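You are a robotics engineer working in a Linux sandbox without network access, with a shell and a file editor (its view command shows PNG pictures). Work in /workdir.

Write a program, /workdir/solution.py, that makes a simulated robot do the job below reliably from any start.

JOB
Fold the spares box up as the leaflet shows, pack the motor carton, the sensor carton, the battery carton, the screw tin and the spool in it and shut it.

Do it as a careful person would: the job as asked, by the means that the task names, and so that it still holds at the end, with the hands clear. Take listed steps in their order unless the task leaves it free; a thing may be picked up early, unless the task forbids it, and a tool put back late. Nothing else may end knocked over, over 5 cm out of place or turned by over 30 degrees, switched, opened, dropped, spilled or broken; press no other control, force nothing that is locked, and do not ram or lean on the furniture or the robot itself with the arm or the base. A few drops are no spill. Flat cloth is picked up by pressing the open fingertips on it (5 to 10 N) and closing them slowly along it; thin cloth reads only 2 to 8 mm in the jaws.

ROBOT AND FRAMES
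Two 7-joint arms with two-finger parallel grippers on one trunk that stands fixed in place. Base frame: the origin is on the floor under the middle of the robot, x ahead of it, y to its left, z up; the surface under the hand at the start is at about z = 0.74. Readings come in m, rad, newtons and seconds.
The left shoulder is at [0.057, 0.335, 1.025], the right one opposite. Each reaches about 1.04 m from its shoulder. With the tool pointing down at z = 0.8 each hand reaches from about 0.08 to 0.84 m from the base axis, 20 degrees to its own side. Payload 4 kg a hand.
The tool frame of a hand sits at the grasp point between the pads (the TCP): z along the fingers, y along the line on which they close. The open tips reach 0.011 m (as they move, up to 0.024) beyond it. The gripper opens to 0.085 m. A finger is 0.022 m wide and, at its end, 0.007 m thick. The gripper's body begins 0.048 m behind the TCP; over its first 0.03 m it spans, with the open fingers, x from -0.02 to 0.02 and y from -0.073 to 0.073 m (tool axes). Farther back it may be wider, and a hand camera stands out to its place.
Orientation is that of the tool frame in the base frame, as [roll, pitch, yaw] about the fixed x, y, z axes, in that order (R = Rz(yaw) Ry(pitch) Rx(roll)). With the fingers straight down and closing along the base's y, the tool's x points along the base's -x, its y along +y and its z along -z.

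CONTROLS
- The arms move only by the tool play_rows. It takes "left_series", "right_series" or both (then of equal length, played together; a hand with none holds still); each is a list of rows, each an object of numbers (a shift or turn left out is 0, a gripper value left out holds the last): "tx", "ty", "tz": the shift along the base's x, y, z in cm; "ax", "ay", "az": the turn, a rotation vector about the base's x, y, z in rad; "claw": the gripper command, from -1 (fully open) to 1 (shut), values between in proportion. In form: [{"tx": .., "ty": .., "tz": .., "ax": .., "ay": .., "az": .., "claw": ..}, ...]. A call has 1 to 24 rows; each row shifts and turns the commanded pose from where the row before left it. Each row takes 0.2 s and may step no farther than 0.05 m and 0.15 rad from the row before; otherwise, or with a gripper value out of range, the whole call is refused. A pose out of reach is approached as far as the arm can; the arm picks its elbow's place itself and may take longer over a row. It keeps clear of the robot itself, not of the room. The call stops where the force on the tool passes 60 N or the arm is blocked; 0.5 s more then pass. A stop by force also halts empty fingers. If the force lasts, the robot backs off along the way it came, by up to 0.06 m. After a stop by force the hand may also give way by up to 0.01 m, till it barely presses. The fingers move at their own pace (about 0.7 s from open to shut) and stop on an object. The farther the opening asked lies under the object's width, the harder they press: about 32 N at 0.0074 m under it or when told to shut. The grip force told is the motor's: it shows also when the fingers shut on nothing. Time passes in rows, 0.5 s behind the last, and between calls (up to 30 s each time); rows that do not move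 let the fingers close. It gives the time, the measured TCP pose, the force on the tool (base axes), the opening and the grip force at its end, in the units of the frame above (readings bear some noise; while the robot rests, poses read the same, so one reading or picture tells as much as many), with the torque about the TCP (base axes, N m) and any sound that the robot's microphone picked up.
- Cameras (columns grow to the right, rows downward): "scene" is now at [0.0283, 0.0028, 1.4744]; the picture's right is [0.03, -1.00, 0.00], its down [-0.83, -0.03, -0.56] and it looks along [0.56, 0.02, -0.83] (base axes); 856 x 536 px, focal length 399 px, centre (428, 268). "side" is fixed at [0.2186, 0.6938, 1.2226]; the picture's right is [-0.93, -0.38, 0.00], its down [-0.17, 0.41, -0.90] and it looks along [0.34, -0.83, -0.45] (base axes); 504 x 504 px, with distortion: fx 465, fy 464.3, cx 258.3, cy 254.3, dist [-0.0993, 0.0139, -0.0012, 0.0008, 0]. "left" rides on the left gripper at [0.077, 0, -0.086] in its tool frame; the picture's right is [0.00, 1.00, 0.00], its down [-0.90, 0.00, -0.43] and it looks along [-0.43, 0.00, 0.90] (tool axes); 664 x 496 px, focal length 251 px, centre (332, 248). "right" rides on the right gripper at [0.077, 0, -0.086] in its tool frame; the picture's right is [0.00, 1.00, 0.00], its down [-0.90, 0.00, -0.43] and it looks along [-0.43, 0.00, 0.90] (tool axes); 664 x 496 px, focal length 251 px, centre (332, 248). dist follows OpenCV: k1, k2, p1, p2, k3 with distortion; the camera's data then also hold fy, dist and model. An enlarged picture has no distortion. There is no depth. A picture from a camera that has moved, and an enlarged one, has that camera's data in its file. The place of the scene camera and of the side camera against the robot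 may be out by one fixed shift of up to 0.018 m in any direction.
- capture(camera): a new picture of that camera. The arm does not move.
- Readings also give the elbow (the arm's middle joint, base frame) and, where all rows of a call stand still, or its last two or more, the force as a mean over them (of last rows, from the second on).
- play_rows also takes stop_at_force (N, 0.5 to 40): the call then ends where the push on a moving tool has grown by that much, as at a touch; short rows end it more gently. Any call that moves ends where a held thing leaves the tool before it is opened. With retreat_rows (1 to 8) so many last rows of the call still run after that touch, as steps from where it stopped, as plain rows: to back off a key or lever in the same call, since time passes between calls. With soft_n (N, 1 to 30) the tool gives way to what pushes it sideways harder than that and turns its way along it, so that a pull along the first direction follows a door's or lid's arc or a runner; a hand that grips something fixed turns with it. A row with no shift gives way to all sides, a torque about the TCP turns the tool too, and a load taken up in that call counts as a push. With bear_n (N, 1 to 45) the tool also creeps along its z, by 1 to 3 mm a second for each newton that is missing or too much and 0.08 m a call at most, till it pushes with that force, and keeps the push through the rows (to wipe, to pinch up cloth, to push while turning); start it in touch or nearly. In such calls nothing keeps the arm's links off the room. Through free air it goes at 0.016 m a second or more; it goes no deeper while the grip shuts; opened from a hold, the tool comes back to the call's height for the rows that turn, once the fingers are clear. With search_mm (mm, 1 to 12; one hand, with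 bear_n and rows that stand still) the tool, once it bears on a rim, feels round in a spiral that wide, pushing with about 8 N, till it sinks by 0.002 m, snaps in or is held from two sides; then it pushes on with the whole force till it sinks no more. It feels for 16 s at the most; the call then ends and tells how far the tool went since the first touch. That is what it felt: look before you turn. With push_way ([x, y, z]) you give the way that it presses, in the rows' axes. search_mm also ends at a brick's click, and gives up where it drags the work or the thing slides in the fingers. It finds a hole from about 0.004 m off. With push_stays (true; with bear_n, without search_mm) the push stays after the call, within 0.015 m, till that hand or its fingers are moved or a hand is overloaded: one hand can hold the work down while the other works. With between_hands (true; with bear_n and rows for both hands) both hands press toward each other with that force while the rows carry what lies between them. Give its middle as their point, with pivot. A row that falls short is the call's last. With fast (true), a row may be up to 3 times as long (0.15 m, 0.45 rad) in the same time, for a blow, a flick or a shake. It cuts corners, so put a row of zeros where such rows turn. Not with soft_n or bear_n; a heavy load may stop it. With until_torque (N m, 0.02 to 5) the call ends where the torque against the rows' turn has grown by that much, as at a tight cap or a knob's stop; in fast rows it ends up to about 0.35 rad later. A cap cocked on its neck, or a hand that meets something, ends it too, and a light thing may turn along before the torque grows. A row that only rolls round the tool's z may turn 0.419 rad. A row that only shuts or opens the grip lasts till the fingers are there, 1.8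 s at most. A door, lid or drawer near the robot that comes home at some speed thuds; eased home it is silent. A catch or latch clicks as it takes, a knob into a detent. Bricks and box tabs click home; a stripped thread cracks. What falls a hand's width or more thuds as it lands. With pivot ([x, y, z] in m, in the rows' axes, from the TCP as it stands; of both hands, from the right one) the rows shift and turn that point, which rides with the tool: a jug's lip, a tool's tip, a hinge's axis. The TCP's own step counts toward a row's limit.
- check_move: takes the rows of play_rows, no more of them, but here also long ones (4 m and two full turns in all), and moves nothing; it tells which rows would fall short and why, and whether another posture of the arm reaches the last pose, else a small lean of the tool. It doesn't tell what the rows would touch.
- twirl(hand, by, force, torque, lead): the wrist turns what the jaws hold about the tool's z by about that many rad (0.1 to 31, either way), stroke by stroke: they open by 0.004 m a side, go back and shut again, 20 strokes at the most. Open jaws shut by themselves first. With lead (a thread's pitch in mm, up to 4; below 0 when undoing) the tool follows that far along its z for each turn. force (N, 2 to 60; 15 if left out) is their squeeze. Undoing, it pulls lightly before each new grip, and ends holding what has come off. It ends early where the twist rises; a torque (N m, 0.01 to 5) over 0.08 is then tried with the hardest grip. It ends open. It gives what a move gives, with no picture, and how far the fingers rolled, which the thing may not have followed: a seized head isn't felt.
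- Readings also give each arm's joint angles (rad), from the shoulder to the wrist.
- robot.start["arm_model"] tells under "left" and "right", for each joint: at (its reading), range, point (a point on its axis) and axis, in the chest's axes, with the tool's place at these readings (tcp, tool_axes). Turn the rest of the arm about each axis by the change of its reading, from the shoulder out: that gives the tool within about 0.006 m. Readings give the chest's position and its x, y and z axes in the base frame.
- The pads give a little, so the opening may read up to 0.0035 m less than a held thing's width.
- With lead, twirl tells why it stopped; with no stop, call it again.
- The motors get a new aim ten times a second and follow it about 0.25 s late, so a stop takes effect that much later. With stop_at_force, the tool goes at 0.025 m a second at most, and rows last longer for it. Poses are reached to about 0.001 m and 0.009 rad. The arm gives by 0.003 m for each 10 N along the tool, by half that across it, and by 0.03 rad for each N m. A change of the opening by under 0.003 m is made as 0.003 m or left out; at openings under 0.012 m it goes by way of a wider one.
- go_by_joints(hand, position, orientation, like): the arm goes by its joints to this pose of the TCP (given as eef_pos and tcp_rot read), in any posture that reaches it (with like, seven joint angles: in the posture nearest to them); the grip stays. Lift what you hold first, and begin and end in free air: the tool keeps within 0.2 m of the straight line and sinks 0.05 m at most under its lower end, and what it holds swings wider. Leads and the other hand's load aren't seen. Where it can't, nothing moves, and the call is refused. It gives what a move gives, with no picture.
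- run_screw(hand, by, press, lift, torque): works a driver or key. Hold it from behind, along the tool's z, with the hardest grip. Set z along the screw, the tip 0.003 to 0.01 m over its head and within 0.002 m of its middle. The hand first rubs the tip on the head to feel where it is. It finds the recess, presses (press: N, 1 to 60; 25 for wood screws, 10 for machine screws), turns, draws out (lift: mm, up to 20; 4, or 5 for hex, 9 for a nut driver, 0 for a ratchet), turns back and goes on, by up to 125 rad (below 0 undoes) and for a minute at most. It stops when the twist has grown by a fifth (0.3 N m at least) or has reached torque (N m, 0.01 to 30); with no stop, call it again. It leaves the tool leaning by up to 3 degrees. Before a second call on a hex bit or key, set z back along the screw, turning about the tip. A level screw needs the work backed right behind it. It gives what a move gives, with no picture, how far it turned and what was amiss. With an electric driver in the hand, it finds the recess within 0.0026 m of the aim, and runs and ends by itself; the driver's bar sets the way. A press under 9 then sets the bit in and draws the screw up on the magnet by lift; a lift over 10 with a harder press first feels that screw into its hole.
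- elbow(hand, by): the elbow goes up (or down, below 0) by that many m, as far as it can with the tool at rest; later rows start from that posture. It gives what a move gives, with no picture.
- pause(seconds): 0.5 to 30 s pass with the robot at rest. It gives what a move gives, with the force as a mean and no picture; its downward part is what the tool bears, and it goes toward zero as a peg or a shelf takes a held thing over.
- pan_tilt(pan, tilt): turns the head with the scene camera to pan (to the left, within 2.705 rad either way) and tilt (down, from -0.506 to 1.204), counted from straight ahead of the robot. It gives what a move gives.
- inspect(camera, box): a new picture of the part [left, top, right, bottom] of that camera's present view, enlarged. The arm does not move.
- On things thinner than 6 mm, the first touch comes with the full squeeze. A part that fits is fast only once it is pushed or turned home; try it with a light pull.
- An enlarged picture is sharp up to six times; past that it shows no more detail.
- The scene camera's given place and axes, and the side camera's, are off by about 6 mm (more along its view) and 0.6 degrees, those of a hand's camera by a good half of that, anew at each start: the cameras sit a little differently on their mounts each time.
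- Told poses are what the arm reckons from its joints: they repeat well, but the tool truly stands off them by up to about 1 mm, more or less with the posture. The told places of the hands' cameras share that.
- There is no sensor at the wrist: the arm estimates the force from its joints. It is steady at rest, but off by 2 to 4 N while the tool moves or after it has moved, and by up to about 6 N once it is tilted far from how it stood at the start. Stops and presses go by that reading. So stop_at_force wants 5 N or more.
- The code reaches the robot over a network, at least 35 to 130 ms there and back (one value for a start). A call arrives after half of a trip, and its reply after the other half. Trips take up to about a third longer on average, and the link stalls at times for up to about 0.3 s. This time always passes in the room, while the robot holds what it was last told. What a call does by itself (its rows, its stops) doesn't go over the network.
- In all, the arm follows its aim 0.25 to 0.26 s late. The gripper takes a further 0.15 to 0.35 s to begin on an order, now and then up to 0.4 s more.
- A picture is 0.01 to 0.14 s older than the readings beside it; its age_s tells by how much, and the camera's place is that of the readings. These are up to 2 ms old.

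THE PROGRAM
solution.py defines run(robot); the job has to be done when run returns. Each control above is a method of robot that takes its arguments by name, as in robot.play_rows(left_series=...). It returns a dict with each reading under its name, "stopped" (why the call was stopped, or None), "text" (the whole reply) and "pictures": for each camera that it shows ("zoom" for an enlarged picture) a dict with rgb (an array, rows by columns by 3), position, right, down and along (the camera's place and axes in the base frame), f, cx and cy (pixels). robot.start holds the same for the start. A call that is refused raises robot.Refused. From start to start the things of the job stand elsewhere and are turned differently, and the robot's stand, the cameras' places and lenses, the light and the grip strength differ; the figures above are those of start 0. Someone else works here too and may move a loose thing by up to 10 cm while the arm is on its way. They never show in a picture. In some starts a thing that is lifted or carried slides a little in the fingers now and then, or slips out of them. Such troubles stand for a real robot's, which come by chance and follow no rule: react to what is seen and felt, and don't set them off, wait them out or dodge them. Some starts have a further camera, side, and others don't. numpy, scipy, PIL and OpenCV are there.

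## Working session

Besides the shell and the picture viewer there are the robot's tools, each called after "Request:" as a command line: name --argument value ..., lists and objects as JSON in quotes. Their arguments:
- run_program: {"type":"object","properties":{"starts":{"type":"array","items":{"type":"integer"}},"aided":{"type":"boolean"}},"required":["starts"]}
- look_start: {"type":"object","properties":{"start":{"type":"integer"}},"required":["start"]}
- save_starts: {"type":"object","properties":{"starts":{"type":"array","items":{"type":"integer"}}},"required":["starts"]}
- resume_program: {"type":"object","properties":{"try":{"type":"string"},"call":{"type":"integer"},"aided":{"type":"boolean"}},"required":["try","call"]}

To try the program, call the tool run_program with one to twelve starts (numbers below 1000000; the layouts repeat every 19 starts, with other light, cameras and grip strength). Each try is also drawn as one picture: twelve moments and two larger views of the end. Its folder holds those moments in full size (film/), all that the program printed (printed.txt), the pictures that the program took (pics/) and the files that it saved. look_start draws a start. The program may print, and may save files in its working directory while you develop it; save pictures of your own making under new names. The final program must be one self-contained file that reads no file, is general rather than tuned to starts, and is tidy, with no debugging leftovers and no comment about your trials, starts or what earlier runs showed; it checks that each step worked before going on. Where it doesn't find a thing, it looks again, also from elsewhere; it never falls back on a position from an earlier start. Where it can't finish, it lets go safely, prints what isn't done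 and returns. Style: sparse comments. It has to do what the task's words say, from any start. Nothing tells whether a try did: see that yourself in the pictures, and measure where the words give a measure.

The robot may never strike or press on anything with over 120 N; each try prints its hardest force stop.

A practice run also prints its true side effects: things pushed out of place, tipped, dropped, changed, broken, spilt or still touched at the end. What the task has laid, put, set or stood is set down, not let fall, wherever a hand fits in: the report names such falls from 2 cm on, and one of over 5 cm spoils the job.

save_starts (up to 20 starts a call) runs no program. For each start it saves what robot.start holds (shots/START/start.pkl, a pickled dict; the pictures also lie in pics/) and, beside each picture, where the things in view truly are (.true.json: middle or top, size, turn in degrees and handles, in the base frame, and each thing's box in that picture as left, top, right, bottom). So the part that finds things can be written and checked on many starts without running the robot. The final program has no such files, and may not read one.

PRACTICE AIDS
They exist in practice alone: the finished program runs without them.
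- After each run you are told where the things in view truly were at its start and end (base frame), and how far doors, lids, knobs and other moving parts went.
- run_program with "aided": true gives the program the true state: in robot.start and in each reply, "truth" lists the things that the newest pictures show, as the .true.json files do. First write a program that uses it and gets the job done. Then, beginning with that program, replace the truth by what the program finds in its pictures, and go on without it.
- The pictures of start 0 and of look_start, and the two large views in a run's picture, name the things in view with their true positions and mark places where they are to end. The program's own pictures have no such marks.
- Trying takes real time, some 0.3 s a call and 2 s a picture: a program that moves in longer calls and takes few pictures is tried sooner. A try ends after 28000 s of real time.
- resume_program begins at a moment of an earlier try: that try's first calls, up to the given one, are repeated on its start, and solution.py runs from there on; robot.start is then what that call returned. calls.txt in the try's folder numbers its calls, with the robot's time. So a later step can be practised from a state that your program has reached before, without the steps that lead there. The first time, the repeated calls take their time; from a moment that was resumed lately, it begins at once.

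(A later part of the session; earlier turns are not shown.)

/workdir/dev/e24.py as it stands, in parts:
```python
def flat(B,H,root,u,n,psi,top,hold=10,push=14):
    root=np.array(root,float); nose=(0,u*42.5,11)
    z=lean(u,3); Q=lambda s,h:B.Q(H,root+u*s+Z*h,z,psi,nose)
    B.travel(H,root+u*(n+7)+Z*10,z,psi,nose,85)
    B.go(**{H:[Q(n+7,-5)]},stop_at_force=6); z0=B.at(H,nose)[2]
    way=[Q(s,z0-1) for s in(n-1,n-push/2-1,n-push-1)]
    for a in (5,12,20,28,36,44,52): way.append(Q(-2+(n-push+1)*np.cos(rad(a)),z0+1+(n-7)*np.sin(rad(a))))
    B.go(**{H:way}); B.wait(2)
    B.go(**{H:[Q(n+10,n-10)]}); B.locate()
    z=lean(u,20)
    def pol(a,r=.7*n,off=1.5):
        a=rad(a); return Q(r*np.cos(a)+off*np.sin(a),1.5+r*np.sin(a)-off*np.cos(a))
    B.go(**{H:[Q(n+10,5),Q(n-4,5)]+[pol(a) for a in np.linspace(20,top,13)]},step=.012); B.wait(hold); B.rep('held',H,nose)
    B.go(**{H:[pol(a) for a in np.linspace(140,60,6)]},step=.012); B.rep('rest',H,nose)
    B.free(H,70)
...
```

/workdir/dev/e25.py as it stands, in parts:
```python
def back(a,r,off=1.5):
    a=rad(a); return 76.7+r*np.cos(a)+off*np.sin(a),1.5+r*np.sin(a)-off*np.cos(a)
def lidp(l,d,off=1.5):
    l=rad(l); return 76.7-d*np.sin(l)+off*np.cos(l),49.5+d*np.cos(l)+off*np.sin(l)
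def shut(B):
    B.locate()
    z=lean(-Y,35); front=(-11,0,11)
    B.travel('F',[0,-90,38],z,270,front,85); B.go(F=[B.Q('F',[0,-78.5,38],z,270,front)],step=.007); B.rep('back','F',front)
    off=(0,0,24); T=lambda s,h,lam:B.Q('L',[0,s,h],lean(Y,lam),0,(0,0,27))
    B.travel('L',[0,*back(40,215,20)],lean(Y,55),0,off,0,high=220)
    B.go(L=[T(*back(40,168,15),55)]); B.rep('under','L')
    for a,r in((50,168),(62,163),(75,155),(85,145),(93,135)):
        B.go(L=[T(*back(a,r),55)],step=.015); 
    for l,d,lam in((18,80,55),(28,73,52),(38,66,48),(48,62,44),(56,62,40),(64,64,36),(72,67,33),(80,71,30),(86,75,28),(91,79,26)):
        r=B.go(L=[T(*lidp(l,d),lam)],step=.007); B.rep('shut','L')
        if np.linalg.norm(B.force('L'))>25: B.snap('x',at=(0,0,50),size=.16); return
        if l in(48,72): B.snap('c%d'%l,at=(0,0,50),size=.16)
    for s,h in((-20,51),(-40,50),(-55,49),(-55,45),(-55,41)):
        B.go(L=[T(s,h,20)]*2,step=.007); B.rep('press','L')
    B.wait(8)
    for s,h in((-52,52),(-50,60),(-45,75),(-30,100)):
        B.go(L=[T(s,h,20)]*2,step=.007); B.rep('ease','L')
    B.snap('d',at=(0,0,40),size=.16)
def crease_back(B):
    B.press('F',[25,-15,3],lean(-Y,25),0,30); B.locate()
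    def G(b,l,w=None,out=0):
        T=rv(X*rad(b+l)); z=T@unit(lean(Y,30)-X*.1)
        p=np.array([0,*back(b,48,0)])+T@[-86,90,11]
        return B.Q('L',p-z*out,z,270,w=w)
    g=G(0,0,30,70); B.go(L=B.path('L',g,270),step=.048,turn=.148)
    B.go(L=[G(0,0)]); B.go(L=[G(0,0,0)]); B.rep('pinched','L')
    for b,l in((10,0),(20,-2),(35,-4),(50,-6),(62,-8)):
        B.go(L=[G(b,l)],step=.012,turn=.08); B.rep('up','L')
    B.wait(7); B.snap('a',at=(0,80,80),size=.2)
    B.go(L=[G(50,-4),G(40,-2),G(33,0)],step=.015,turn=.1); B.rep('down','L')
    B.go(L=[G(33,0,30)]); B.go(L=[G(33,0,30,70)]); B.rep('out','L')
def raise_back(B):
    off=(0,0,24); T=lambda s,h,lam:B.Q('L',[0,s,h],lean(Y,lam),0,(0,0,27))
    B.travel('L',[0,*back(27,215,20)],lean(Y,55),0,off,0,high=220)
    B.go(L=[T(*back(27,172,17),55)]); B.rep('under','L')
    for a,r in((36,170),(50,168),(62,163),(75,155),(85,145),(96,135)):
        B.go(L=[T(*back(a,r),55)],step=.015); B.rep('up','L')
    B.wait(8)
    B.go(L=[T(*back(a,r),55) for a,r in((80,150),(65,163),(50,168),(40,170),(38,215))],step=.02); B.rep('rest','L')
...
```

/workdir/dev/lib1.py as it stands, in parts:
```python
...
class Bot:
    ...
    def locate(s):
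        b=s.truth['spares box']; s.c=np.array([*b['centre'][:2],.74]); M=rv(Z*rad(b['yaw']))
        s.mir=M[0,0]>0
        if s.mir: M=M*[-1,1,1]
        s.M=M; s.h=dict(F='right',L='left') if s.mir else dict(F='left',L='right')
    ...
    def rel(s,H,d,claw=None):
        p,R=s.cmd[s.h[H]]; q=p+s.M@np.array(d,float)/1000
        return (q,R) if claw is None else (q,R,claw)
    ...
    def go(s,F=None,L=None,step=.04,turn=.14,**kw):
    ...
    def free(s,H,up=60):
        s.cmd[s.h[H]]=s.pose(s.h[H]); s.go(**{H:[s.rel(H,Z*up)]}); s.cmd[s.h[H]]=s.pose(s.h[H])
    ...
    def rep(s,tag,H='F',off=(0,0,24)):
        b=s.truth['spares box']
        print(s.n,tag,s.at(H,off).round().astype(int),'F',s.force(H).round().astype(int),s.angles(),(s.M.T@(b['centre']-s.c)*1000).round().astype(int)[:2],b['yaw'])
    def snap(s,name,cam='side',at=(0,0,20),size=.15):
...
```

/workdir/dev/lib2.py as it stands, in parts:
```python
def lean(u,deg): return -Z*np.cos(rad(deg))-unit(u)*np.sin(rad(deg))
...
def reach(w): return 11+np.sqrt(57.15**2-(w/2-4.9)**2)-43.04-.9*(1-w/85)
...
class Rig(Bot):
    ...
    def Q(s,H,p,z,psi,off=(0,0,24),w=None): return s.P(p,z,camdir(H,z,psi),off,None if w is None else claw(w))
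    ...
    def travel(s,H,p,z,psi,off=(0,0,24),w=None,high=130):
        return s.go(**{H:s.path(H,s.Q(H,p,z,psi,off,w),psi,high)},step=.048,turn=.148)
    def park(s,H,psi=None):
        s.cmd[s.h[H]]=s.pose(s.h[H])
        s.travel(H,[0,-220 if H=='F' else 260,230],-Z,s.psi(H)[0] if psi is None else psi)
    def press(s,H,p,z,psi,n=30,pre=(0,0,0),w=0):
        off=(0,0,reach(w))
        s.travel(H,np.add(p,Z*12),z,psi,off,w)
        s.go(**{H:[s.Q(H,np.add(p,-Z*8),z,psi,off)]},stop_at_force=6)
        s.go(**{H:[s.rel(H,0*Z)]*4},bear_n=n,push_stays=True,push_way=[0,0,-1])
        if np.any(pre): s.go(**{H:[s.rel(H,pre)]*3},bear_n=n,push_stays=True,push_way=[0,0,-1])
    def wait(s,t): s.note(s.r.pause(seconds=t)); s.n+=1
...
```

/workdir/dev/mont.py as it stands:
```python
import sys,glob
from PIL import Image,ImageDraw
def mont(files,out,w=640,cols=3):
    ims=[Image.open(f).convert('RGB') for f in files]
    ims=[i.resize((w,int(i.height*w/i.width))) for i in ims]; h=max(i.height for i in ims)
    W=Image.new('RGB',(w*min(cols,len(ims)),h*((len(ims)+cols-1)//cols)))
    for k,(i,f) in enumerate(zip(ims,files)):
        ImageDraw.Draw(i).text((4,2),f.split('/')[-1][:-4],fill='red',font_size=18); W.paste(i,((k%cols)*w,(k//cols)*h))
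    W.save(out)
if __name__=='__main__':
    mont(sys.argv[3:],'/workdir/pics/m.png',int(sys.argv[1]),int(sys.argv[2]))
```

Request:
resume_program --try "033_start3" --call 201 --aided true

```text
start 3: the program ran to its end; ended at 548 s after 66 calls; force stops 0; side effects: kit box lid is still touched; picture: runs/034_start3/film.png
truly, at the start (base frame, m): spares box middle [0.549, 0.092, 0.741], turned -168.0 degrees; motor carton middle [0.756, 0.037, 0.75], turned 105.0 degrees; spares box inside top [0.55, 0.091, 0.743], turned -168.0 degrees; sensor carton middle [0.778, 0.203, 0.749], turned 153.0 degrees; battery carton middle [0.803, 0.264, 0.748], turned -177.0 degrees; screw tin middle [0.769, -0.209, 0.748], turned 179.0 degrees; spool middle [0.803, -0.042, 0.749], turned 91.0 degrees; alcohol bottle middle [0.553, -0.308, 0.786], turned -90.0 degrees; spares box right lid wing middle [0.488, -0.125, 0.741], turned to 0.0 degrees (shut 90.0, open 0.0); flux bottle middle [0.492, -0.308, 0.772], turned -90.0 degrees; lens fluid bottle middle [0.435, -0.308, 0.781], turned -90.0 degrees; spares box lid flap middle [0.61, -0.189, 0.741], turned to 0.0 degrees (shut 90.0, open 0.0); glue remover bottle middle [0.615, -0.308, 0.777], turned -90.0 degrees; spares box lid middle [0.591, -0.1, 0.741], turned to 0.0 degrees (shut 90.0, open 0.0); contact cleaner bottle middle [0.675, -0.308, 0.79], turned -90.0 degrees; spares box right back ear middle [0.458, -0.03, 0.741], turned to 0.0 degrees (shut 90.0, open 0.0)
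truly, at the end (base frame, m): spares box middle [0.536, 0.103, 0.742], turned -174.0 degrees; motor carton middle [0.756, 0.037, 0.75], turned 105.0 degrees; spares box inside top [0.536, 0.102, 0.743], turned -174.0 degrees; sensor carton middle [0.778, 0.203, 0.749], turned 153.0 degrees; battery carton middle [0.803, 0.264, 0.748], turned -177.0 degrees; screw tin middle [0.769, -0.209, 0.748], turned 179.0 degrees; spool middle [0.803, -0.042, 0.749], turned 91.0 degrees; spares box front wall middle [0.528, 0.18, 0.766], turned to 89.4 degrees (shut 90.0, open 0.0); spares box wall top middle [0.528, 0.176, 0.789], turned to 92.8 degrees (shut 90.0, open 0.0); spares box inner wall middle [0.529, 0.173, 0.766], turned to 86.3 degrees (shut 90.0, open 0.0); spares box lid flap middle [0.53, 0.156, 0.832], turned to 101.4 degrees (shut 90.0, open 0.0); spares box lid middle [0.537, 0.087, 0.82], turned to 70.1 degrees (shut 90.0, open 0.0); spares box right lid wing middle [0.452, 0.089, 0.805], turned to 96.7 degrees (shut 90.0, open 0.0); spares box left lid wing middle [0.622, 0.106, 0.805], turned to 93.6 degrees (shut 90.0, open 0.0); spares box right side middle [0.445, 0.094, 0.766], turned to 89.7 degrees (shut 90.0, open 0.0); spares box left side middle [0.627, 0.113, 0.766], turned to 89.7 degrees (shut 90.0, open 0.0)
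truly, parts that move: spares box right lid wing turns from 90 (shut) to 0 (open) degrees: 0 at the start, 0 to 162.1 on the way, 96.7 at the end; spares box lid flap turns from 90 (shut) to 0 (open) degrees: 0 at the start, 0 to 169.8 on the way, 101.4 at the end; spares box lid turns from 90 (shut) to 0 (open) degrees: 0 at the start, -2.2 to 92.6 on the way, 70.1 at the end; spares box right back ear turns from 90 (shut) to 0 (open) degrees: 0 at the start, 0 to 89.2 on the way, 89.2 at the end; spares box wall top turns from 90 (shut) to 0 (open) degrees: 87.8 at the start, 87.8 to 94 on the way, 92.8 at the end; spares box front wall turns from 90 (shut) to 0 (open) degrees: 89.4 at the start, 89.4 to 90.6 on the way, 89.4 at the end; spares box inner wall turns from 90 (shut) to 0 (open) degrees: 91.4 at the start, 86 to 91.4 on the way, 86.3 at the end; spares box right front ear turns from 90 (shut) to 0 (open) degrees: 89.6 at the start, 89.6 to 90.1 on the way, 89.6 at the end
84 206  55] F [2 6 0] l=5 llw=95 lf=102 [0 0] -175.0
10 up [-84 191  85] F [-2  6  1] l=6 llw=95 lf=102 [0 0] -175.0
11 up [-84 169 108] F [-2  6  0] l=1 llw=96 lf=102 [0 0] -175.0
12 up [-84 147 122] F [-1  5 -1] l=-2 llw=96 lf=102 [0 0] -175.0
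16 down [-83 187  85] F [3 1 1] l=2 llw=96 lf=102 [ 0 -1] -175.0
18 out [-77 184 154] F [3 0 0] bw=24 llw=94 [ 0 -1] -175.0
21 under [ -2 250  69] F [ 1 16  5] l=-0 lf=112 [-1 -2] -174.0
22 up [ -3 227 107] F [ 1 16  9] l=9 lf=109 [-1 -3] -174.0
23 up [ -3 192 134] F [-1  6  3] l=34 lf=102 [-1 -3] -174.0
24 up [  1 157 145] F [2 2 0] l=30 rlw=97 lf=102 [-1 -3] -174.0
25 up [  1 121 152] F [ 1  2 -1] l=32 rlw=97 lf=102 [-1 -3] -174.0
26 up [  0  94 147] F [1 3 0] l=37 rlw=97 lf=102 [-1 -3] -174.0
27 up [  1  67 137] F [ 1  3 -1] l=39 llw=94 rlw=97 lf=102 [-1 -3] -174.0
29 rest [  0 250 134] F [ 2  1 -2] bw=33 lf=102 [-1 -3] -174.0
34 parked [   1 -219  229] F [2 0 1] l=17 llw=94 rlw=97 lf=102 [-1 -3] -174.0
36 back [  1 -78  36] F [ 0 -2 -1] lf=102 [0 1] -174.0
38 under [  0 218  99] F [1 2 0] l=17 llw=94 rlw=97 lf=102 [0 1] -174.0
44 shut [  0  57 128] F [0 2 1] bw=77 l=36 llw=94 rlw=97 lf=102 [0 0] -174.0
45 shut [  0  48 118] F [0 3 0] bw=83 l=35 llw=94 rlw=97 lf=102 [0 0] -174.0
46 shut [  0  40 105] F [-1  2  0] bw=90 l=35 llw=94 rlw=97 lf=102 [0 0] -174.0
47 shut [ 0 35 95] F [2 3 0] bw=90 l=43 llw=94 rlw=97 lf=102 [0 0] -174.0
49 shut [ 0 29 89] F [2 4 0] bw=90 l=51 llw=94 rlw=97 lf=102 [1 0] -174.0
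50 shut [ 0 23 83] F [1 4 1] bw=90 l=59 llw=94 rlw=97 lf=102 [1 0] -174.0
51 shut [ 1 16 75] F [3 2 1] bw=90 l=69 llw=94 rlw=97 lf=102 [1 0] -174.0
53 shut [ 0 10 67] F [0 3 0] bw=90 l=76 llw=94 rlw=97 lf=102 [0 0] -174.0
54 shut [ 0  5 60] F [2 3 1] bw=90 l=84 llw=94 rlw=97 lf=102 [0 0] -174.0
55 shut [ 0  0 53] F [0 3 1] bw=90 l=89 llw=94 rlw=97 lf=101 [0 0] -174.0
56 press [  0 -18  54] F [ 2  3 -1] bw=90 l=88 llw=94 rlw=97 lf=101 [0 0] -174.0
57 press [  0 -38  53] F [0 2 0] l=89 llw=94 rlw=97 lf=101 [0 0] -174.0
58 press [  0 -53  53] F [1 2 1] l=89 llw=94 rlw=97 lf=101 [0 0] -174.0
59 press [  0 -53  49] F [0 2 2] l=91 llw=94 rlw=97 lf=101 [0 0] -174.0
60 press [  0 -53  45] F [0 2 3] l=92 llw=94 rlw=97 lf=102 [0 0] -174.0
62 ease [ -1 -50  55] F [-1  2  0] l=91 llw=94 rlw=97 lf=101 [0 1] -174.0
63 ease [  0 -48  64] F [-1  2  1] l=88 llw=94 rlw=97 lf=101 [0 1] -174.0
64 ease [  0 -43  79] F [1 2 0] l=81 llw=94 rlw=97 lf=101 [0 1] -174.0
65 ease [  0 -28 104] F [0 1 0] l=70 llw=94 rlw=97 lf=101 [0 1] -174.0
```

```bash
cd /workdir
python3 - <<'E'
a=open('/workdir/dev/e24.py').read(); b=open('/workdir/dev/e25.py').read()
s=a[:a.index('def crease_back')]+a[a.index('def raise_back'):a.index('def lidp')]+b[b.index('def lidp'):b.index('def shut')]+b[b.index('def crease_back'):b.index('def raise_back')].replace("; B.rep('up','L')","")
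s=s.replace("np.linspace(140,60,6)","np.linspace(min(140,top),45,6)")
s+='''def fork(l,d,lam=None,w=85):
    s,h=lidp(l,d,4.5)
    if lam is None: lam=min(55,np.degrees(np.arccos((78.5-s)/88.5)))
    return s,h,lam,w
def shut(B):
    B.locate()
    front=(-11,0,11); A=lambda y,h,lam:B.Q('F',[0,y,h],lean(-Y,lam),270,front)
    B.travel('F',[0,-90,38],lean(-Y,35),270,front,85); B.go(F=[A(-78.5,38,35)],step=.007)
    T=lambda s,h,lam,w=0:B.Q('L',[0,s,h],lean(Y,lam),0,(0,-Y*(w/2+3.5),reach(w)),w)
    B.travel('L',[0,*back(35,215,20)],lean(Y,55),0,(0,0,24),0,high=220)
    B.go(L=[T(*back(35,170,15),55)]); B.rep('under','L')
    B.go(L=[T(*back(a,r,4.5),55) for a,r in((50,168),(62,163),(75,155),(85,145),(95,135))],step=.015); B.rep('up','L')
    B.go(L=[T(*fork(15,80,55,w)) for w in np.linspace(0,85,12)],step=.015); B.rep('open','L')
    for l,d in((28,75),(40,72),(50,72),(60,74),(70,76)):
        B.go(L=[T(*fork(l,d))],step=.007,turn=.06); B.rep('shut','L')
    B.snap('c',at=(0,0,50),size=.16)
    B.go(F=[A(-100,40,30),A(-105,72,25),A(-85,72,25)],step=.015); B.rep('at','F',front)
    for y,h in((-77,69),(-70,66),(-64,64)):
        B.go(F=[A(y,h,22)],step=.004); B.rep('tuck','F',front)
    B.snap('d',at=(0,0,50),size=.16)
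    for l,d in((74,77),(78,78),(82,80)):
        B.go(L=[T(*fork(l,d))]*2,step=.004,turn=.04); B.rep('lower','L')
    B.go(F=[A(-75,66,22),A(-100,66,25)],step=.01)
    for l,d in((86,81),(90,82),(92,82)):
        B.go(L=[T(*fork(l,d))]*2,step=.004,turn=.04); B.rep('lower','L')
    B.wait(8)
    B.go(L=[B.rel('L',Z*10+Y*3)],step=.004); B.rep('ease','L')
    B.free('L',70); B.rep('off'); B.park('F'); B.park('L'); B.wait(20); B.rep('end')
    B.snap('e',at=(0,0,40),size=.16)
def run(robot):
    B=Rig(robot); B.angles=lambda:' '.join('%s=%.0f'%(''.join(w[0] for w in n[11:].split()),t['now']) for n,t in B.truth.items() if 'now' in t and n in B.fresh and ('lid' in n or 'back w' in n) and 'wing' not in n)
    B.press('F',[-20,140,3],lean(-Y,35),0,36,pre=Y*6); B.locate()
    flat(B,'L',[20,267.7,0],Y,39.3,0,105,push=11)
    B.free('F',20); B.park('L',270)
    for sg in(1,-1):
        B.press('F',[0,148,3],lean(-Y,30),0,36,pre=X*sg*5); B.locate()
        flat(B,'L',[sg*87.1,222,0],X*sg,40,270,172,push=11)
        B.free('F',20)
    crease_back(B)
    raise_back(B)
    B.free('F',20); B.park('F',270); B.free('L',100); B.park('L',0); B.rep('parked')
    shut(B)
'''
open('/workdir/dev/e26.py','w').write(s)
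E
cat dev/lib1.py dev/lib2.py dev/e26.py > solution.py; python3 -m py_compile solution.py
```

```text
(no output)
```

Request:
resume_program --try "027_start3" --call 156 --aided true

```text
start 3: the program ran to its end; ended at 569 s after 110 calls; force stops 0; side effects: none; picture: runs/035_start3/film.png
truly, at the start (base frame, m): spares box middle [0.549, 0.092, 0.741], turned -168.0 degrees; motor carton middle [0.756, 0.037, 0.75], turned 105.0 degrees; spares box inside top [0.55, 0.091, 0.743], turned -168.0 degrees; sensor carton middle [0.778, 0.203, 0.749], turned 153.0 degrees; battery carton middle [0.803, 0.264, 0.748], turned -177.0 degrees; screw tin middle [0.769, -0.209, 0.748], turned 179.0 degrees; spool middle [0.803, -0.042, 0.749], turned 91.0 degrees; alcohol bottle middle [0.553, -0.308, 0.786], turned -90.0 degrees; spares box right lid wing middle [0.488, -0.125, 0.741], turned to 0.0 degrees (shut 90.0, open 0.0); flux bottle middle [0.492, -0.308, 0.772], turned -90.0 degrees; lens fluid bottle middle [0.435, -0.308, 0.781], turned -90.0 degrees; spares box lid flap middle [0.61, -0.189, 0.741], turned to 0.0 degrees (shut 90.0, open 0.0); glue remover bottle middle [0.615, -0.308, 0.777], turned -90.0 degrees; spares box lid middle [0.591, -0.1, 0.741], turned to 0.0 degrees (shut 90.0, open 0.0); contact cleaner bottle middle [0.675, -0.308, 0.79], turned -90.0 degrees; spares box right back ear middle [0.458, -0.03, 0.741], turned to 0.0 degrees (shut 90.0, open 0.0)
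truly, at the end (base frame, m): spares box middle [0.53, 0.115, 0.741], turned -175.0 degrees; motor carton middle [0.756, 0.037, 0.75], turned 105.0 degrees; spares box inside top [0.53, 0.113, 0.743], turned -175.0 degrees; sensor carton middle [0.778, 0.203, 0.749], turned 153.0 degrees; battery carton middle [0.803, 0.264, 0.748], turned -177.0 degrees; screw tin middle [0.769, -0.209, 0.748], turned 179.0 degrees; spool middle [0.803, -0.042, 0.749], turned 91.0 degrees; spares box wall top middle [0.523, 0.188, 0.789], turned to 92.9 degrees (shut 90.0, open 0.0); spares box front wall middle [0.523, 0.192, 0.766], turned to 89.4 degrees (shut 90.0, open 0.0); alcohol bottle middle [0.553, -0.308, 0.786], turned -90.0 degrees; spares box lid flap middle [0.524, 0.18, 0.769], turned to 86.7 degrees (shut 90.0, open 0.0); spares box inner wall middle [0.524, 0.185, 0.766], turned to 86.2 degrees (shut 90.0, open 0.0); spares box right front ear middle [0.461, 0.183, 0.766], turned to 89.6 degrees (shut 90.0, open 0.0); glue remover bottle middle [0.615, -0.308, 0.777], turned -90.0 degrees; flux bottle middle [0.492, -0.308, 0.772], turned -90.0 degrees; contact cleaner bottle middle [0.675, -0.308, 0.79], turned -90.0 degrees
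truly, parts that move: spares box right lid wing turns from 90 (shut) to 0 (open) degrees: 0 at the start, 0 to 167.4 on the way, 99.3 at the end; spares box lid flap turns from 90 (shut) to 0 (open) degrees: 0 at the start, 0 to 99 on the way, 86.7 at the end; spares box lid turns from 90 (shut) to 0 (open) degrees: 0 at the start, -0.7 to 92.9 on the way, 92.9 at the end; spares box right back ear turns from 90 (shut) to 0 (open) degrees: 0 at the start, 0 to 90.1 on the way, 89.4 at the end; spares box wall top turns from 90 (shut) to 0 (open) degrees: 87.8 at the start, 87.8 to 94.1 on the way, 92.9 at the end; spares box front wall turns from 90 (shut) to 0 (open) degrees: 89.4 at the start, 89.4 to 90.5 on the way, 89.4 at the end; spares box inner wall turns from 90 (shut) to 0 (open) degrees: 91.4 at the start, 86.1 to 91.4 on the way, 86.2 at the end; spares box right front ear turns from 90 (shut) to 0 (open) degrees: 89.6 at the start, 89.6 to 90 on the way, 89.6 at the end
11 held [ 20 264  28] F [1 6 1] lf=99 l=0 bw=-0 [0 0] -174.0
12 rest [ 21 288  19] F [ 0  2 -1] lf=58 l=0 bw=-0 [0 0] -174.0
27 held [ 59 223   9] F [2 2 4] lf=58 l=0 bw=-0 [0 0] -173.0
28 rest [108 222  20] F [ 0  1 -1] lf=58 l=0 bw=-0 [0 0] -173.0
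41 held [-60 222  10] F [-2  2  4] lf=57 l=0 bw=-0 [0 0] -174.0
42 rest [-109  222   21] F [1 1 0] lf=57 l=0 bw=-0 [0 0] -174.0
50 pinched [-85 216  12] F [-1  3 -3] lf=57 l=0 [0 0] -174.0
59 down [-84 187  85] F [3 3 2] lf=57 l=2 [ 0 -1] -175.0
61 out [-79 184 155] F [ 0  1 -2] bw=23 [ 0 -1] -175.0
64 under [  0 252  19] F [0 3 1] lf=72 l=-0 [ 0 -2] -175.0
74 rest [  0 242 136] F [0 1 0] lf=58 l=0 [ 0 -2] -175.0
79 parked [   0 -221  229] F [ 1  0 -1] lf=58 l=0 [ 2 -3] -175.0
83 under [  1 227  83] F [0 1 0] lf=58 l=0 [0 0] -175.0
84 up [  1  72 133] F [ 1  1 -1] lf=58 l=6 bw=90 [ 0 -1] -175.0
85 open [ 1 76 83] F [2 3 1] l=10 bw=90 [0 0] -175.0
86 shut [ 1 63 73] F [1 2 2] l=23 bw=90 [ 0 -1] -175.0
87 shut [ 1 50 62] F [1 4 1] l=35 bw=90 [ 0 -1] -175.0
88 shut [ 0 43 55] F [0 5 2] l=45 bw=90 [ 0 -1] -175.0
89 shut [ 1 40 49] F [1 4 0] lf=58 l=56 bw=90 [ 0 -1] -175.0
90 shut [ 1 37 42] F [1 3 2] lf=58 l=67 bw=90 [ 0 -1] -175.0
92 at [ -1 -86  71] F [2 0 0] lf=58 l=67 bw=90 [ 0 -1] -175.0
93 tuck [  0 -79  67] F [ 2 -6 -1] lf=69 l=65 bw=90 [ 0 -1] -175.0
94 tuck [ -1 -72  64] F [ 2 -5 -1] lf=80 l=65 bw=90 [ 0 -1] -175.0
95 tuck [ -1 -66  62] F [ 0 -6 -1] lf=89 l=65 bw=89 [ 0 -1] -175.0
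97 lower [ 0 35 46] F [ 5  4 10] lf=89 l=65 bw=90 [ 0 -1] -175.0
98 lower [ 0 35 47] F [ 4  7 14] lf=89 l=66 bw=90 [ 0 -1] -175.0
99 lower [ 0 35 34] F [-1  4  2] lf=95 l=80 bw=89 [0 1] -175.0
101 lower [ 0 34 31] F [1 1 2] lf=91 l=86 bw=87 [  0 -10] -175.0
102 lower [ 1 35 27] F [0 3 3] lf=89 l=90 bw=87 [  0 -10] -175.0
103 lower [ 1 34 24] F [1 1 2] lf=87 l=93 bw=87 [  0 -10] -175.0
105 ease [ 1 38 33] F [ 1  2 -1] lf=87 l=93 bw=87 [  0 -10] -175.0
106 off [   0 -105   48] F [0 2 0] lf=87 l=93 bw=87 [  0 -10] -175.0
109 end [   0 -220  230] F [ 2  0 -1] lf=87 [  0 -10] -175.0
```

```bash
cd /workdir; python3 dev/mont.py 600 3 runs/035_start3/c.png runs/035_start3/d.png runs/035_start3/e.png
```

```text
(no output)
```

View /workdir/pics/m.png

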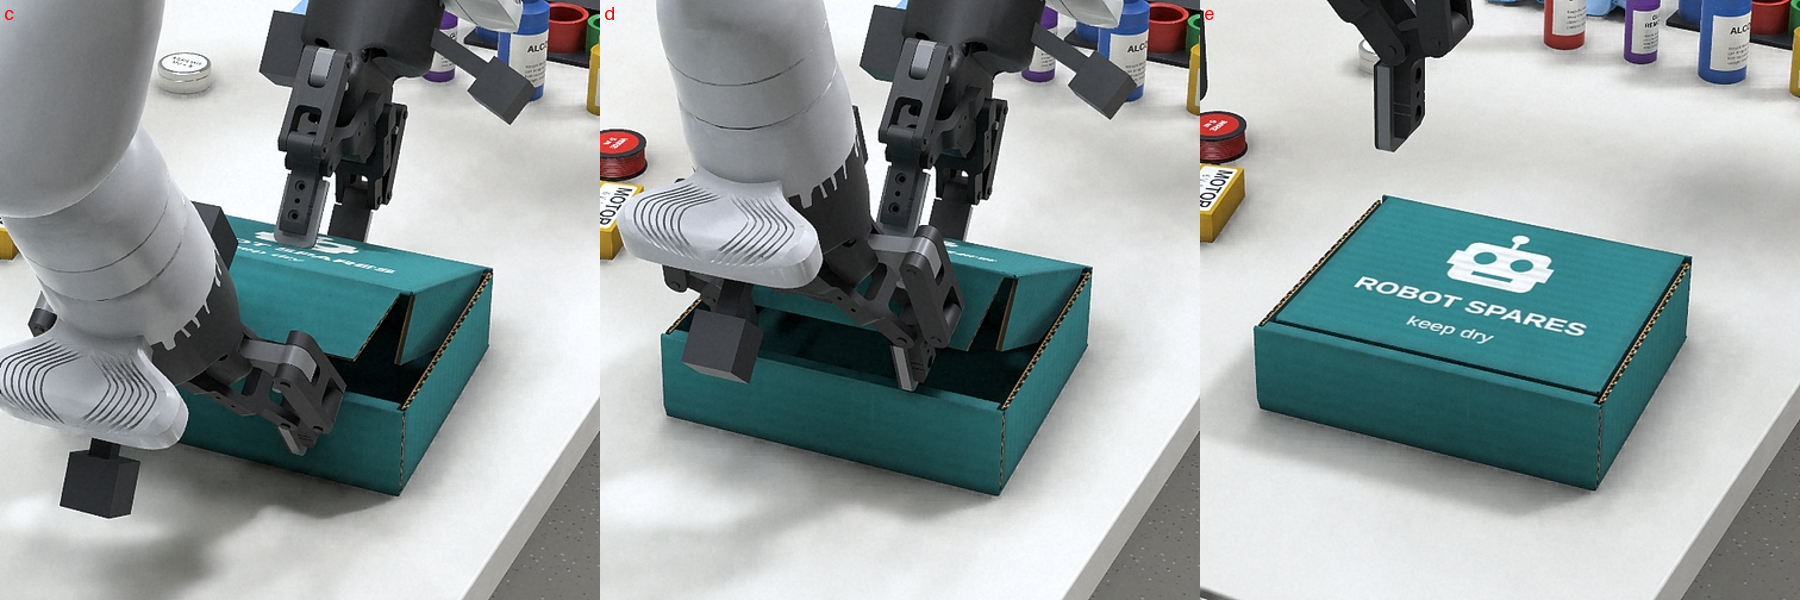

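```bash
cd /workdir
python3 - <<'E'
import json,pickle,glob,numpy as np
for s in range(19):
    st=pickle.load(open(f'shots/{s}/start.pkl','rb'))
    T={}
    for f in glob.glob(f'shots/{s}/pics/*.true.json'):
        for t in json.load(open(f))['things']: T[t['name']]=t
    b=T['spares box']
    it=[T[n]['centre'] for n in('motor carton','sensor carton','battery carton','screw tin','spool') if n in T]
    bo=[t['centre'] for n,t in T.items() if 'bottle' in n]
    P=st['pictures']
    print(s,np.round(b['centre'],3),b['yaw'],'items',' '.join('%.2f,%.2f'%tuple(i[:2]) for i in it),'bot',(round(min(c[0] for c in bo),2),round(max(c[0] for c in bo),2),round(max(c[1] for c in bo),3)) if bo else None,{k:(round(v['f']),v['rgb'].shape[1],'D' if 'dist' in v else '') for k,v in P.items() if k in('scene','left')},np.round(st['head pan, tilt'],2))
E
```

```text
0 [0.458 0.016 0.741] 162.0 items 0.68,0.11 0.65,0.21 0.69,-0.00 0.70,-0.09 0.62,-0.15 bot None {'scene': (399, 856, ''), 'left': (251, 664, '')} [0.03 0.98]
1 [ 0.382 -0.108  0.741] -1.0 items 0.59,0.04 0.61,0.12 0.63,-0.09 0.68,0.04 0.58,-0.20 bot (0.4, 0.53, -0.408) {'scene': (398, 856, ''), 'left': (251, 664, '')} [-0.38  1.04]
2 [ 0.499 -0.05   0.741] 156.0 items 0.72,0.26 0.73,0.05 0.68,-0.13 0.73,-0.04 0.78,-0.12 bot (0.44, 0.5, -0.408) {'scene': (371, 856, ''), 'left': (251, 664, '')} [0.11 0.95]
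3 [0.549 0.092 0.741] -168.0 items 0.76,0.04 0.78,0.20 0.80,0.26 0.77,-0.21 0.80,-0.04 bot (0.43, 0.68, -0.308) {'scene': (418, 856, ''), 'left': (251, 664, '')} [0.01 0.89]
4 [0.456 0.058 0.741] 157.0 items 0.65,0.19 0.57,0.23 0.65,0.06 0.59,-0.13 0.56,-0.30 bot (0.47, 0.53, -0.408) {'scene': (425, 856, ''), 'left': (251, 664, '')} [0.03 0.99]
5 [0.385 0.132 0.741] -171.0 items 0.58,0.27 0.63,0.09 0.60,-0.12 0.61,-0.06 0.62,0.01 bot (0.4, 0.47, -0.308) {'scene': (333, 856, ''), 'left': (251, 664, '')} [0.53 1.14]
6 [0.462 0.166 0.741] 155.0 items 0.70,0.21 0.65,0.09 0.65,0.01 0.71,0.03 0.64,-0.13 bot (0.34, 0.52, -0.258) {'scene': (340, 856, ''), 'left': (251, 664, '')} [0.09 0.96]
7 [0.45  0.058 0.741] -6.0 items 0.68,0.18 0.76,0.06 0.76,0.19 0.68,-0.10 0.60,-0.22 bot (0.44, 0.62, -0.408) {'scene': (360, 856, ''), 'left': (251, 664, '')} [0.04 0.96]
8 [ 0.449 -0.02   0.741] -175.0 items 0.63,0.14 0.70,0.12 0.72,0.00 0.72,-0.15 0.65,-0.25 bot (0.52, 0.57, -0.408) {'scene': (323, 856, ''), 'left': (251, 664, '')} [-0.03  0.96]
9 [ 0.44  -0.064  0.741] -163.0 items 0.71,0.14 0.66,-0.01 0.59,0.09 0.69,-0.13 0.67,-0.35 bot None {'scene': (422, 856, ''), 'left': (251, 664, '')} [-0.38  1.04]
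10 [0.506 0.062 0.741] 152.0 items 0.76,0.18 0.67,0.23 0.74,0.07 0.66,-0.08 0.74,-0.16 bot (0.44, 0.62, -0.358) {'scene': (421, 856, ''), 'left': (251, 664, '')} [-0.01  0.94]
11 [ 0.446 -0.009  0.741] 172.0 items 0.66,0.24 0.62,0.16 0.66,0.06 0.66,-0.21 0.64,-0.11 bot (0.34, 0.57, -0.358) {'scene': (342, 856, ''), 'left': (251, 664, '')} [-0.02  1.  ]
12 [ 0.431 -0.111  0.741] -169.0 items 0.64,0.09 0.50,0.14 0.67,-0.17 0.63,-0.26 0.64,-0.08 bot (0.53, 0.53, -0.458) {'scene': (396, 856, ''), 'left': (251, 664, '')} [-0.04  0.99]
13 [ 0.404 -0.073  0.741] -157.0 items 0.69,0.02 0.62,0.07 0.60,-0.00 0.68,-0.06 0.69,-0.21 bot (0.47, 0.53, -0.458) {'scene': (408, 856, ''), 'left': (251, 664, '')} [0.01 1.04]
14 [0.399 0.109 0.741] 9.0 items 0.58,0.18 0.56,0.28 0.60,0.04 0.67,0.21 0.62,-0.04 bot (0.34, 0.53, -0.258) {'scene': (445, 856, ''), 'left': (251, 664, '')} [0.13 1.  ]
15 [0.414 0.097 0.741] 158.0 items 0.72,0.21 0.68,0.09 0.57,-0.03 0.59,-0.14 0.69,-0.16 bot (0.45, 0.57, -0.358) {'scene': (406, 856, ''), 'left': (251, 664, '')} [0.05 0.99]
16 [ 0.372 -0.038  0.741] -168.0 items 0.61,0.11 0.54,0.20 0.60,0.01 0.66,-0.29 0.61,-0.13 bot (0.47, 0.53, -0.408) {'scene': (355, 856, ''), 'left': (251, 664, '')} [-0.04  1.03]
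17 [0.434 0.066 0.741] 12.0 items 0.73,0.22 0.72,0.00 0.61,-0.10 0.65,0.08 0.62,-0.18 bot (0.45, 0.57, -0.358) {'scene': (348, 856, ''), 'left': (251, 664, '')} [-0.01  0.99]
18 [0.45  0.047 0.741] 162.0 items 0.64,0.22 0.67,0.13 0.64,-0.08 0.65,0.03 0.56,-0.22 bot (0.4, 0.53, -0.358) {'scene': (413, 856, ''), 'left': (251, 664, '')} [0.22 0.87]
```

View /workdir/pics/ov0.png

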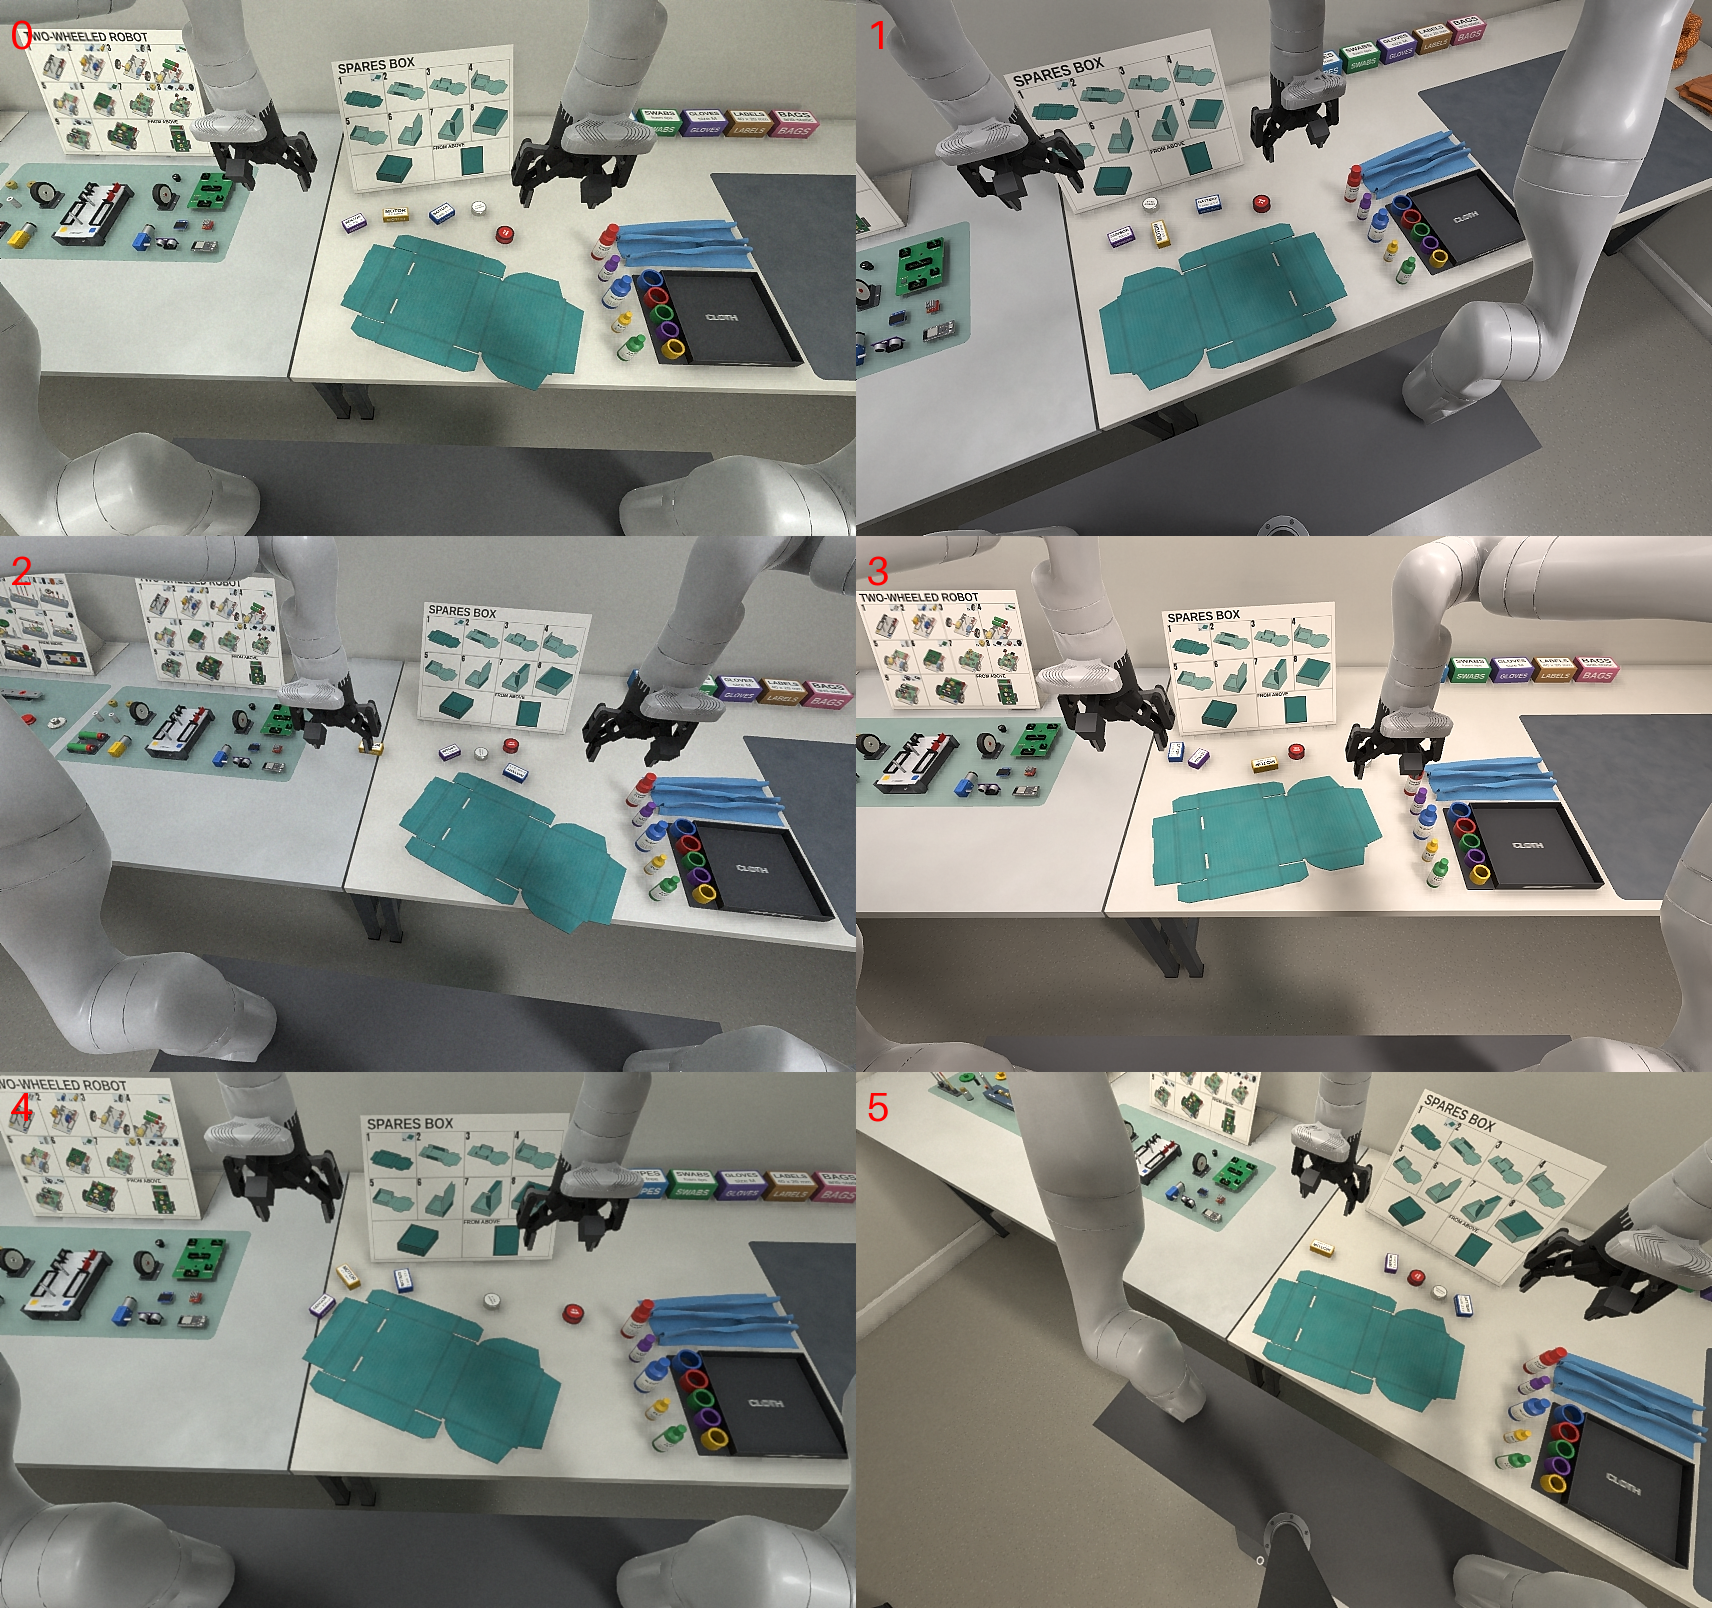

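```bash
cd /workdir; cat ov.py geo.py
```

```text
import json,pickle,numpy as np
from PIL import Image, ImageDraw
ims=[]
for s in range(19):
    st=pickle.load(open(f'shots/{s}/start.pkl','rb'))
    T={}
    for c in st['pictures']:
        for t in json.load(open(f'shots/{s}/pics/000_{c}.true.json'))['things']: T[t['name']]=t
    b=T['spares box']
    print(s,list(st['pictures']),b['centre'],b['size'],b['yaw'],T['spares box inside']['size'], np.round(st['left_eef_pos'],2),np.round(st['right_eef_pos'],2), st['chest position'], st['head pan, tilt'])
    print('    ',[(n[:5],t['centre'],t['size'],t['yaw']) for n,t in T.items() if not n.startswith('spares')])
    im=Image.fromarray(st['pictures']['scene']['rgb']); ImageDraw.Draw(im).text((10,10),str(s),fill='red',font_size=40)
    ims.append(im)
for k in range(0,19,6):
    W=Image.new('RGB',(856*2,536*3))
    for i,im in enumerate(ims[k:k+6]): W.paste(im,((i%2)*856,(i//2)*536))
    W.save(f'pics/ov{k}.png')
import json,pickle,numpy as np, collections
D=collections.defaultdict(list)
for s in range(19):
    st=pickle.load(open(f'shots/{s}/start.pkl','rb'))
    T={}
    for c in st['pictures']:
        for t in json.load(open(f'shots/{s}/pics/000_{c}.true.json'))['things']: T[t['name']]=t
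    b=T['spares box']; a=np.radians(b['yaw']); c=np.array(b['centre'])
    R=np.array([[np.cos(a),-np.sin(a),0],[np.sin(a),np.cos(a),0],[0,0,1]])
    for n,t in T.items():
        if 'pivot' in t:
            D[n].append(np.r_[R.T@(np.array(t['centre'])-c),R.T@(np.array(t['pivot'])-c),R.T@t['axis']/1000,R.T@(np.array(t.get('handles',[c])[0])-c)])
        if n=='spares box inside': D[n].append(R.T@(np.array(t['top'])-c))
np.set_printoptions(suppress=True,precision=1,linewidth=200)
for n,v in D.items(): print(n,len(v),np.mean(v,0)*1000)
```

```bash
cd /workdir; cat > dev/maps.py <<'E'
import pickle,numpy as np,cv2
out=[]
for s in range(19):
    P=pickle.load(open(f'shots/{s}/start.pkl','rb'))['pictures']['scene']
    xs=np.arange(.95,.15,-.0025); ys=np.arange(.55,-.55,-.0025)
    G=np.stack([*np.meshgrid(xs,ys,indexing='ij'),np.full((len(xs),len(ys)),.74)],-1)-P['position']
    z=G@P['along']; u=P['cx']+P['f']*(G@P['right'])/z; v=P['cy']+P['f']*(G@P['down'])/z
    im=cv2.remap(P['rgb'],u.astype('f'),v.astype('f'),cv2.INTER_LINEAR)
    for x in np.arange(.2,.95,.1): r=int((.95-x)/.0025); im[r,::4]=(255,0,0)
    for y in np.arange(-.4,.5,.2): c=int((.55-y)/.0025); im[::4,c]=(255,0,0)
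    cv2.putText(im,str(s),(5,25),0,.9,(255,0,0),2); out.append(im)
out.append(out[0]*0)
cv2.imwrite('pics/m.png',np.vstack([np.hstack(out[i:i+4]) for i in range(0,20,4)])[...,::-1])
E
python3 dev/maps.py
```

```text
(no output)
```

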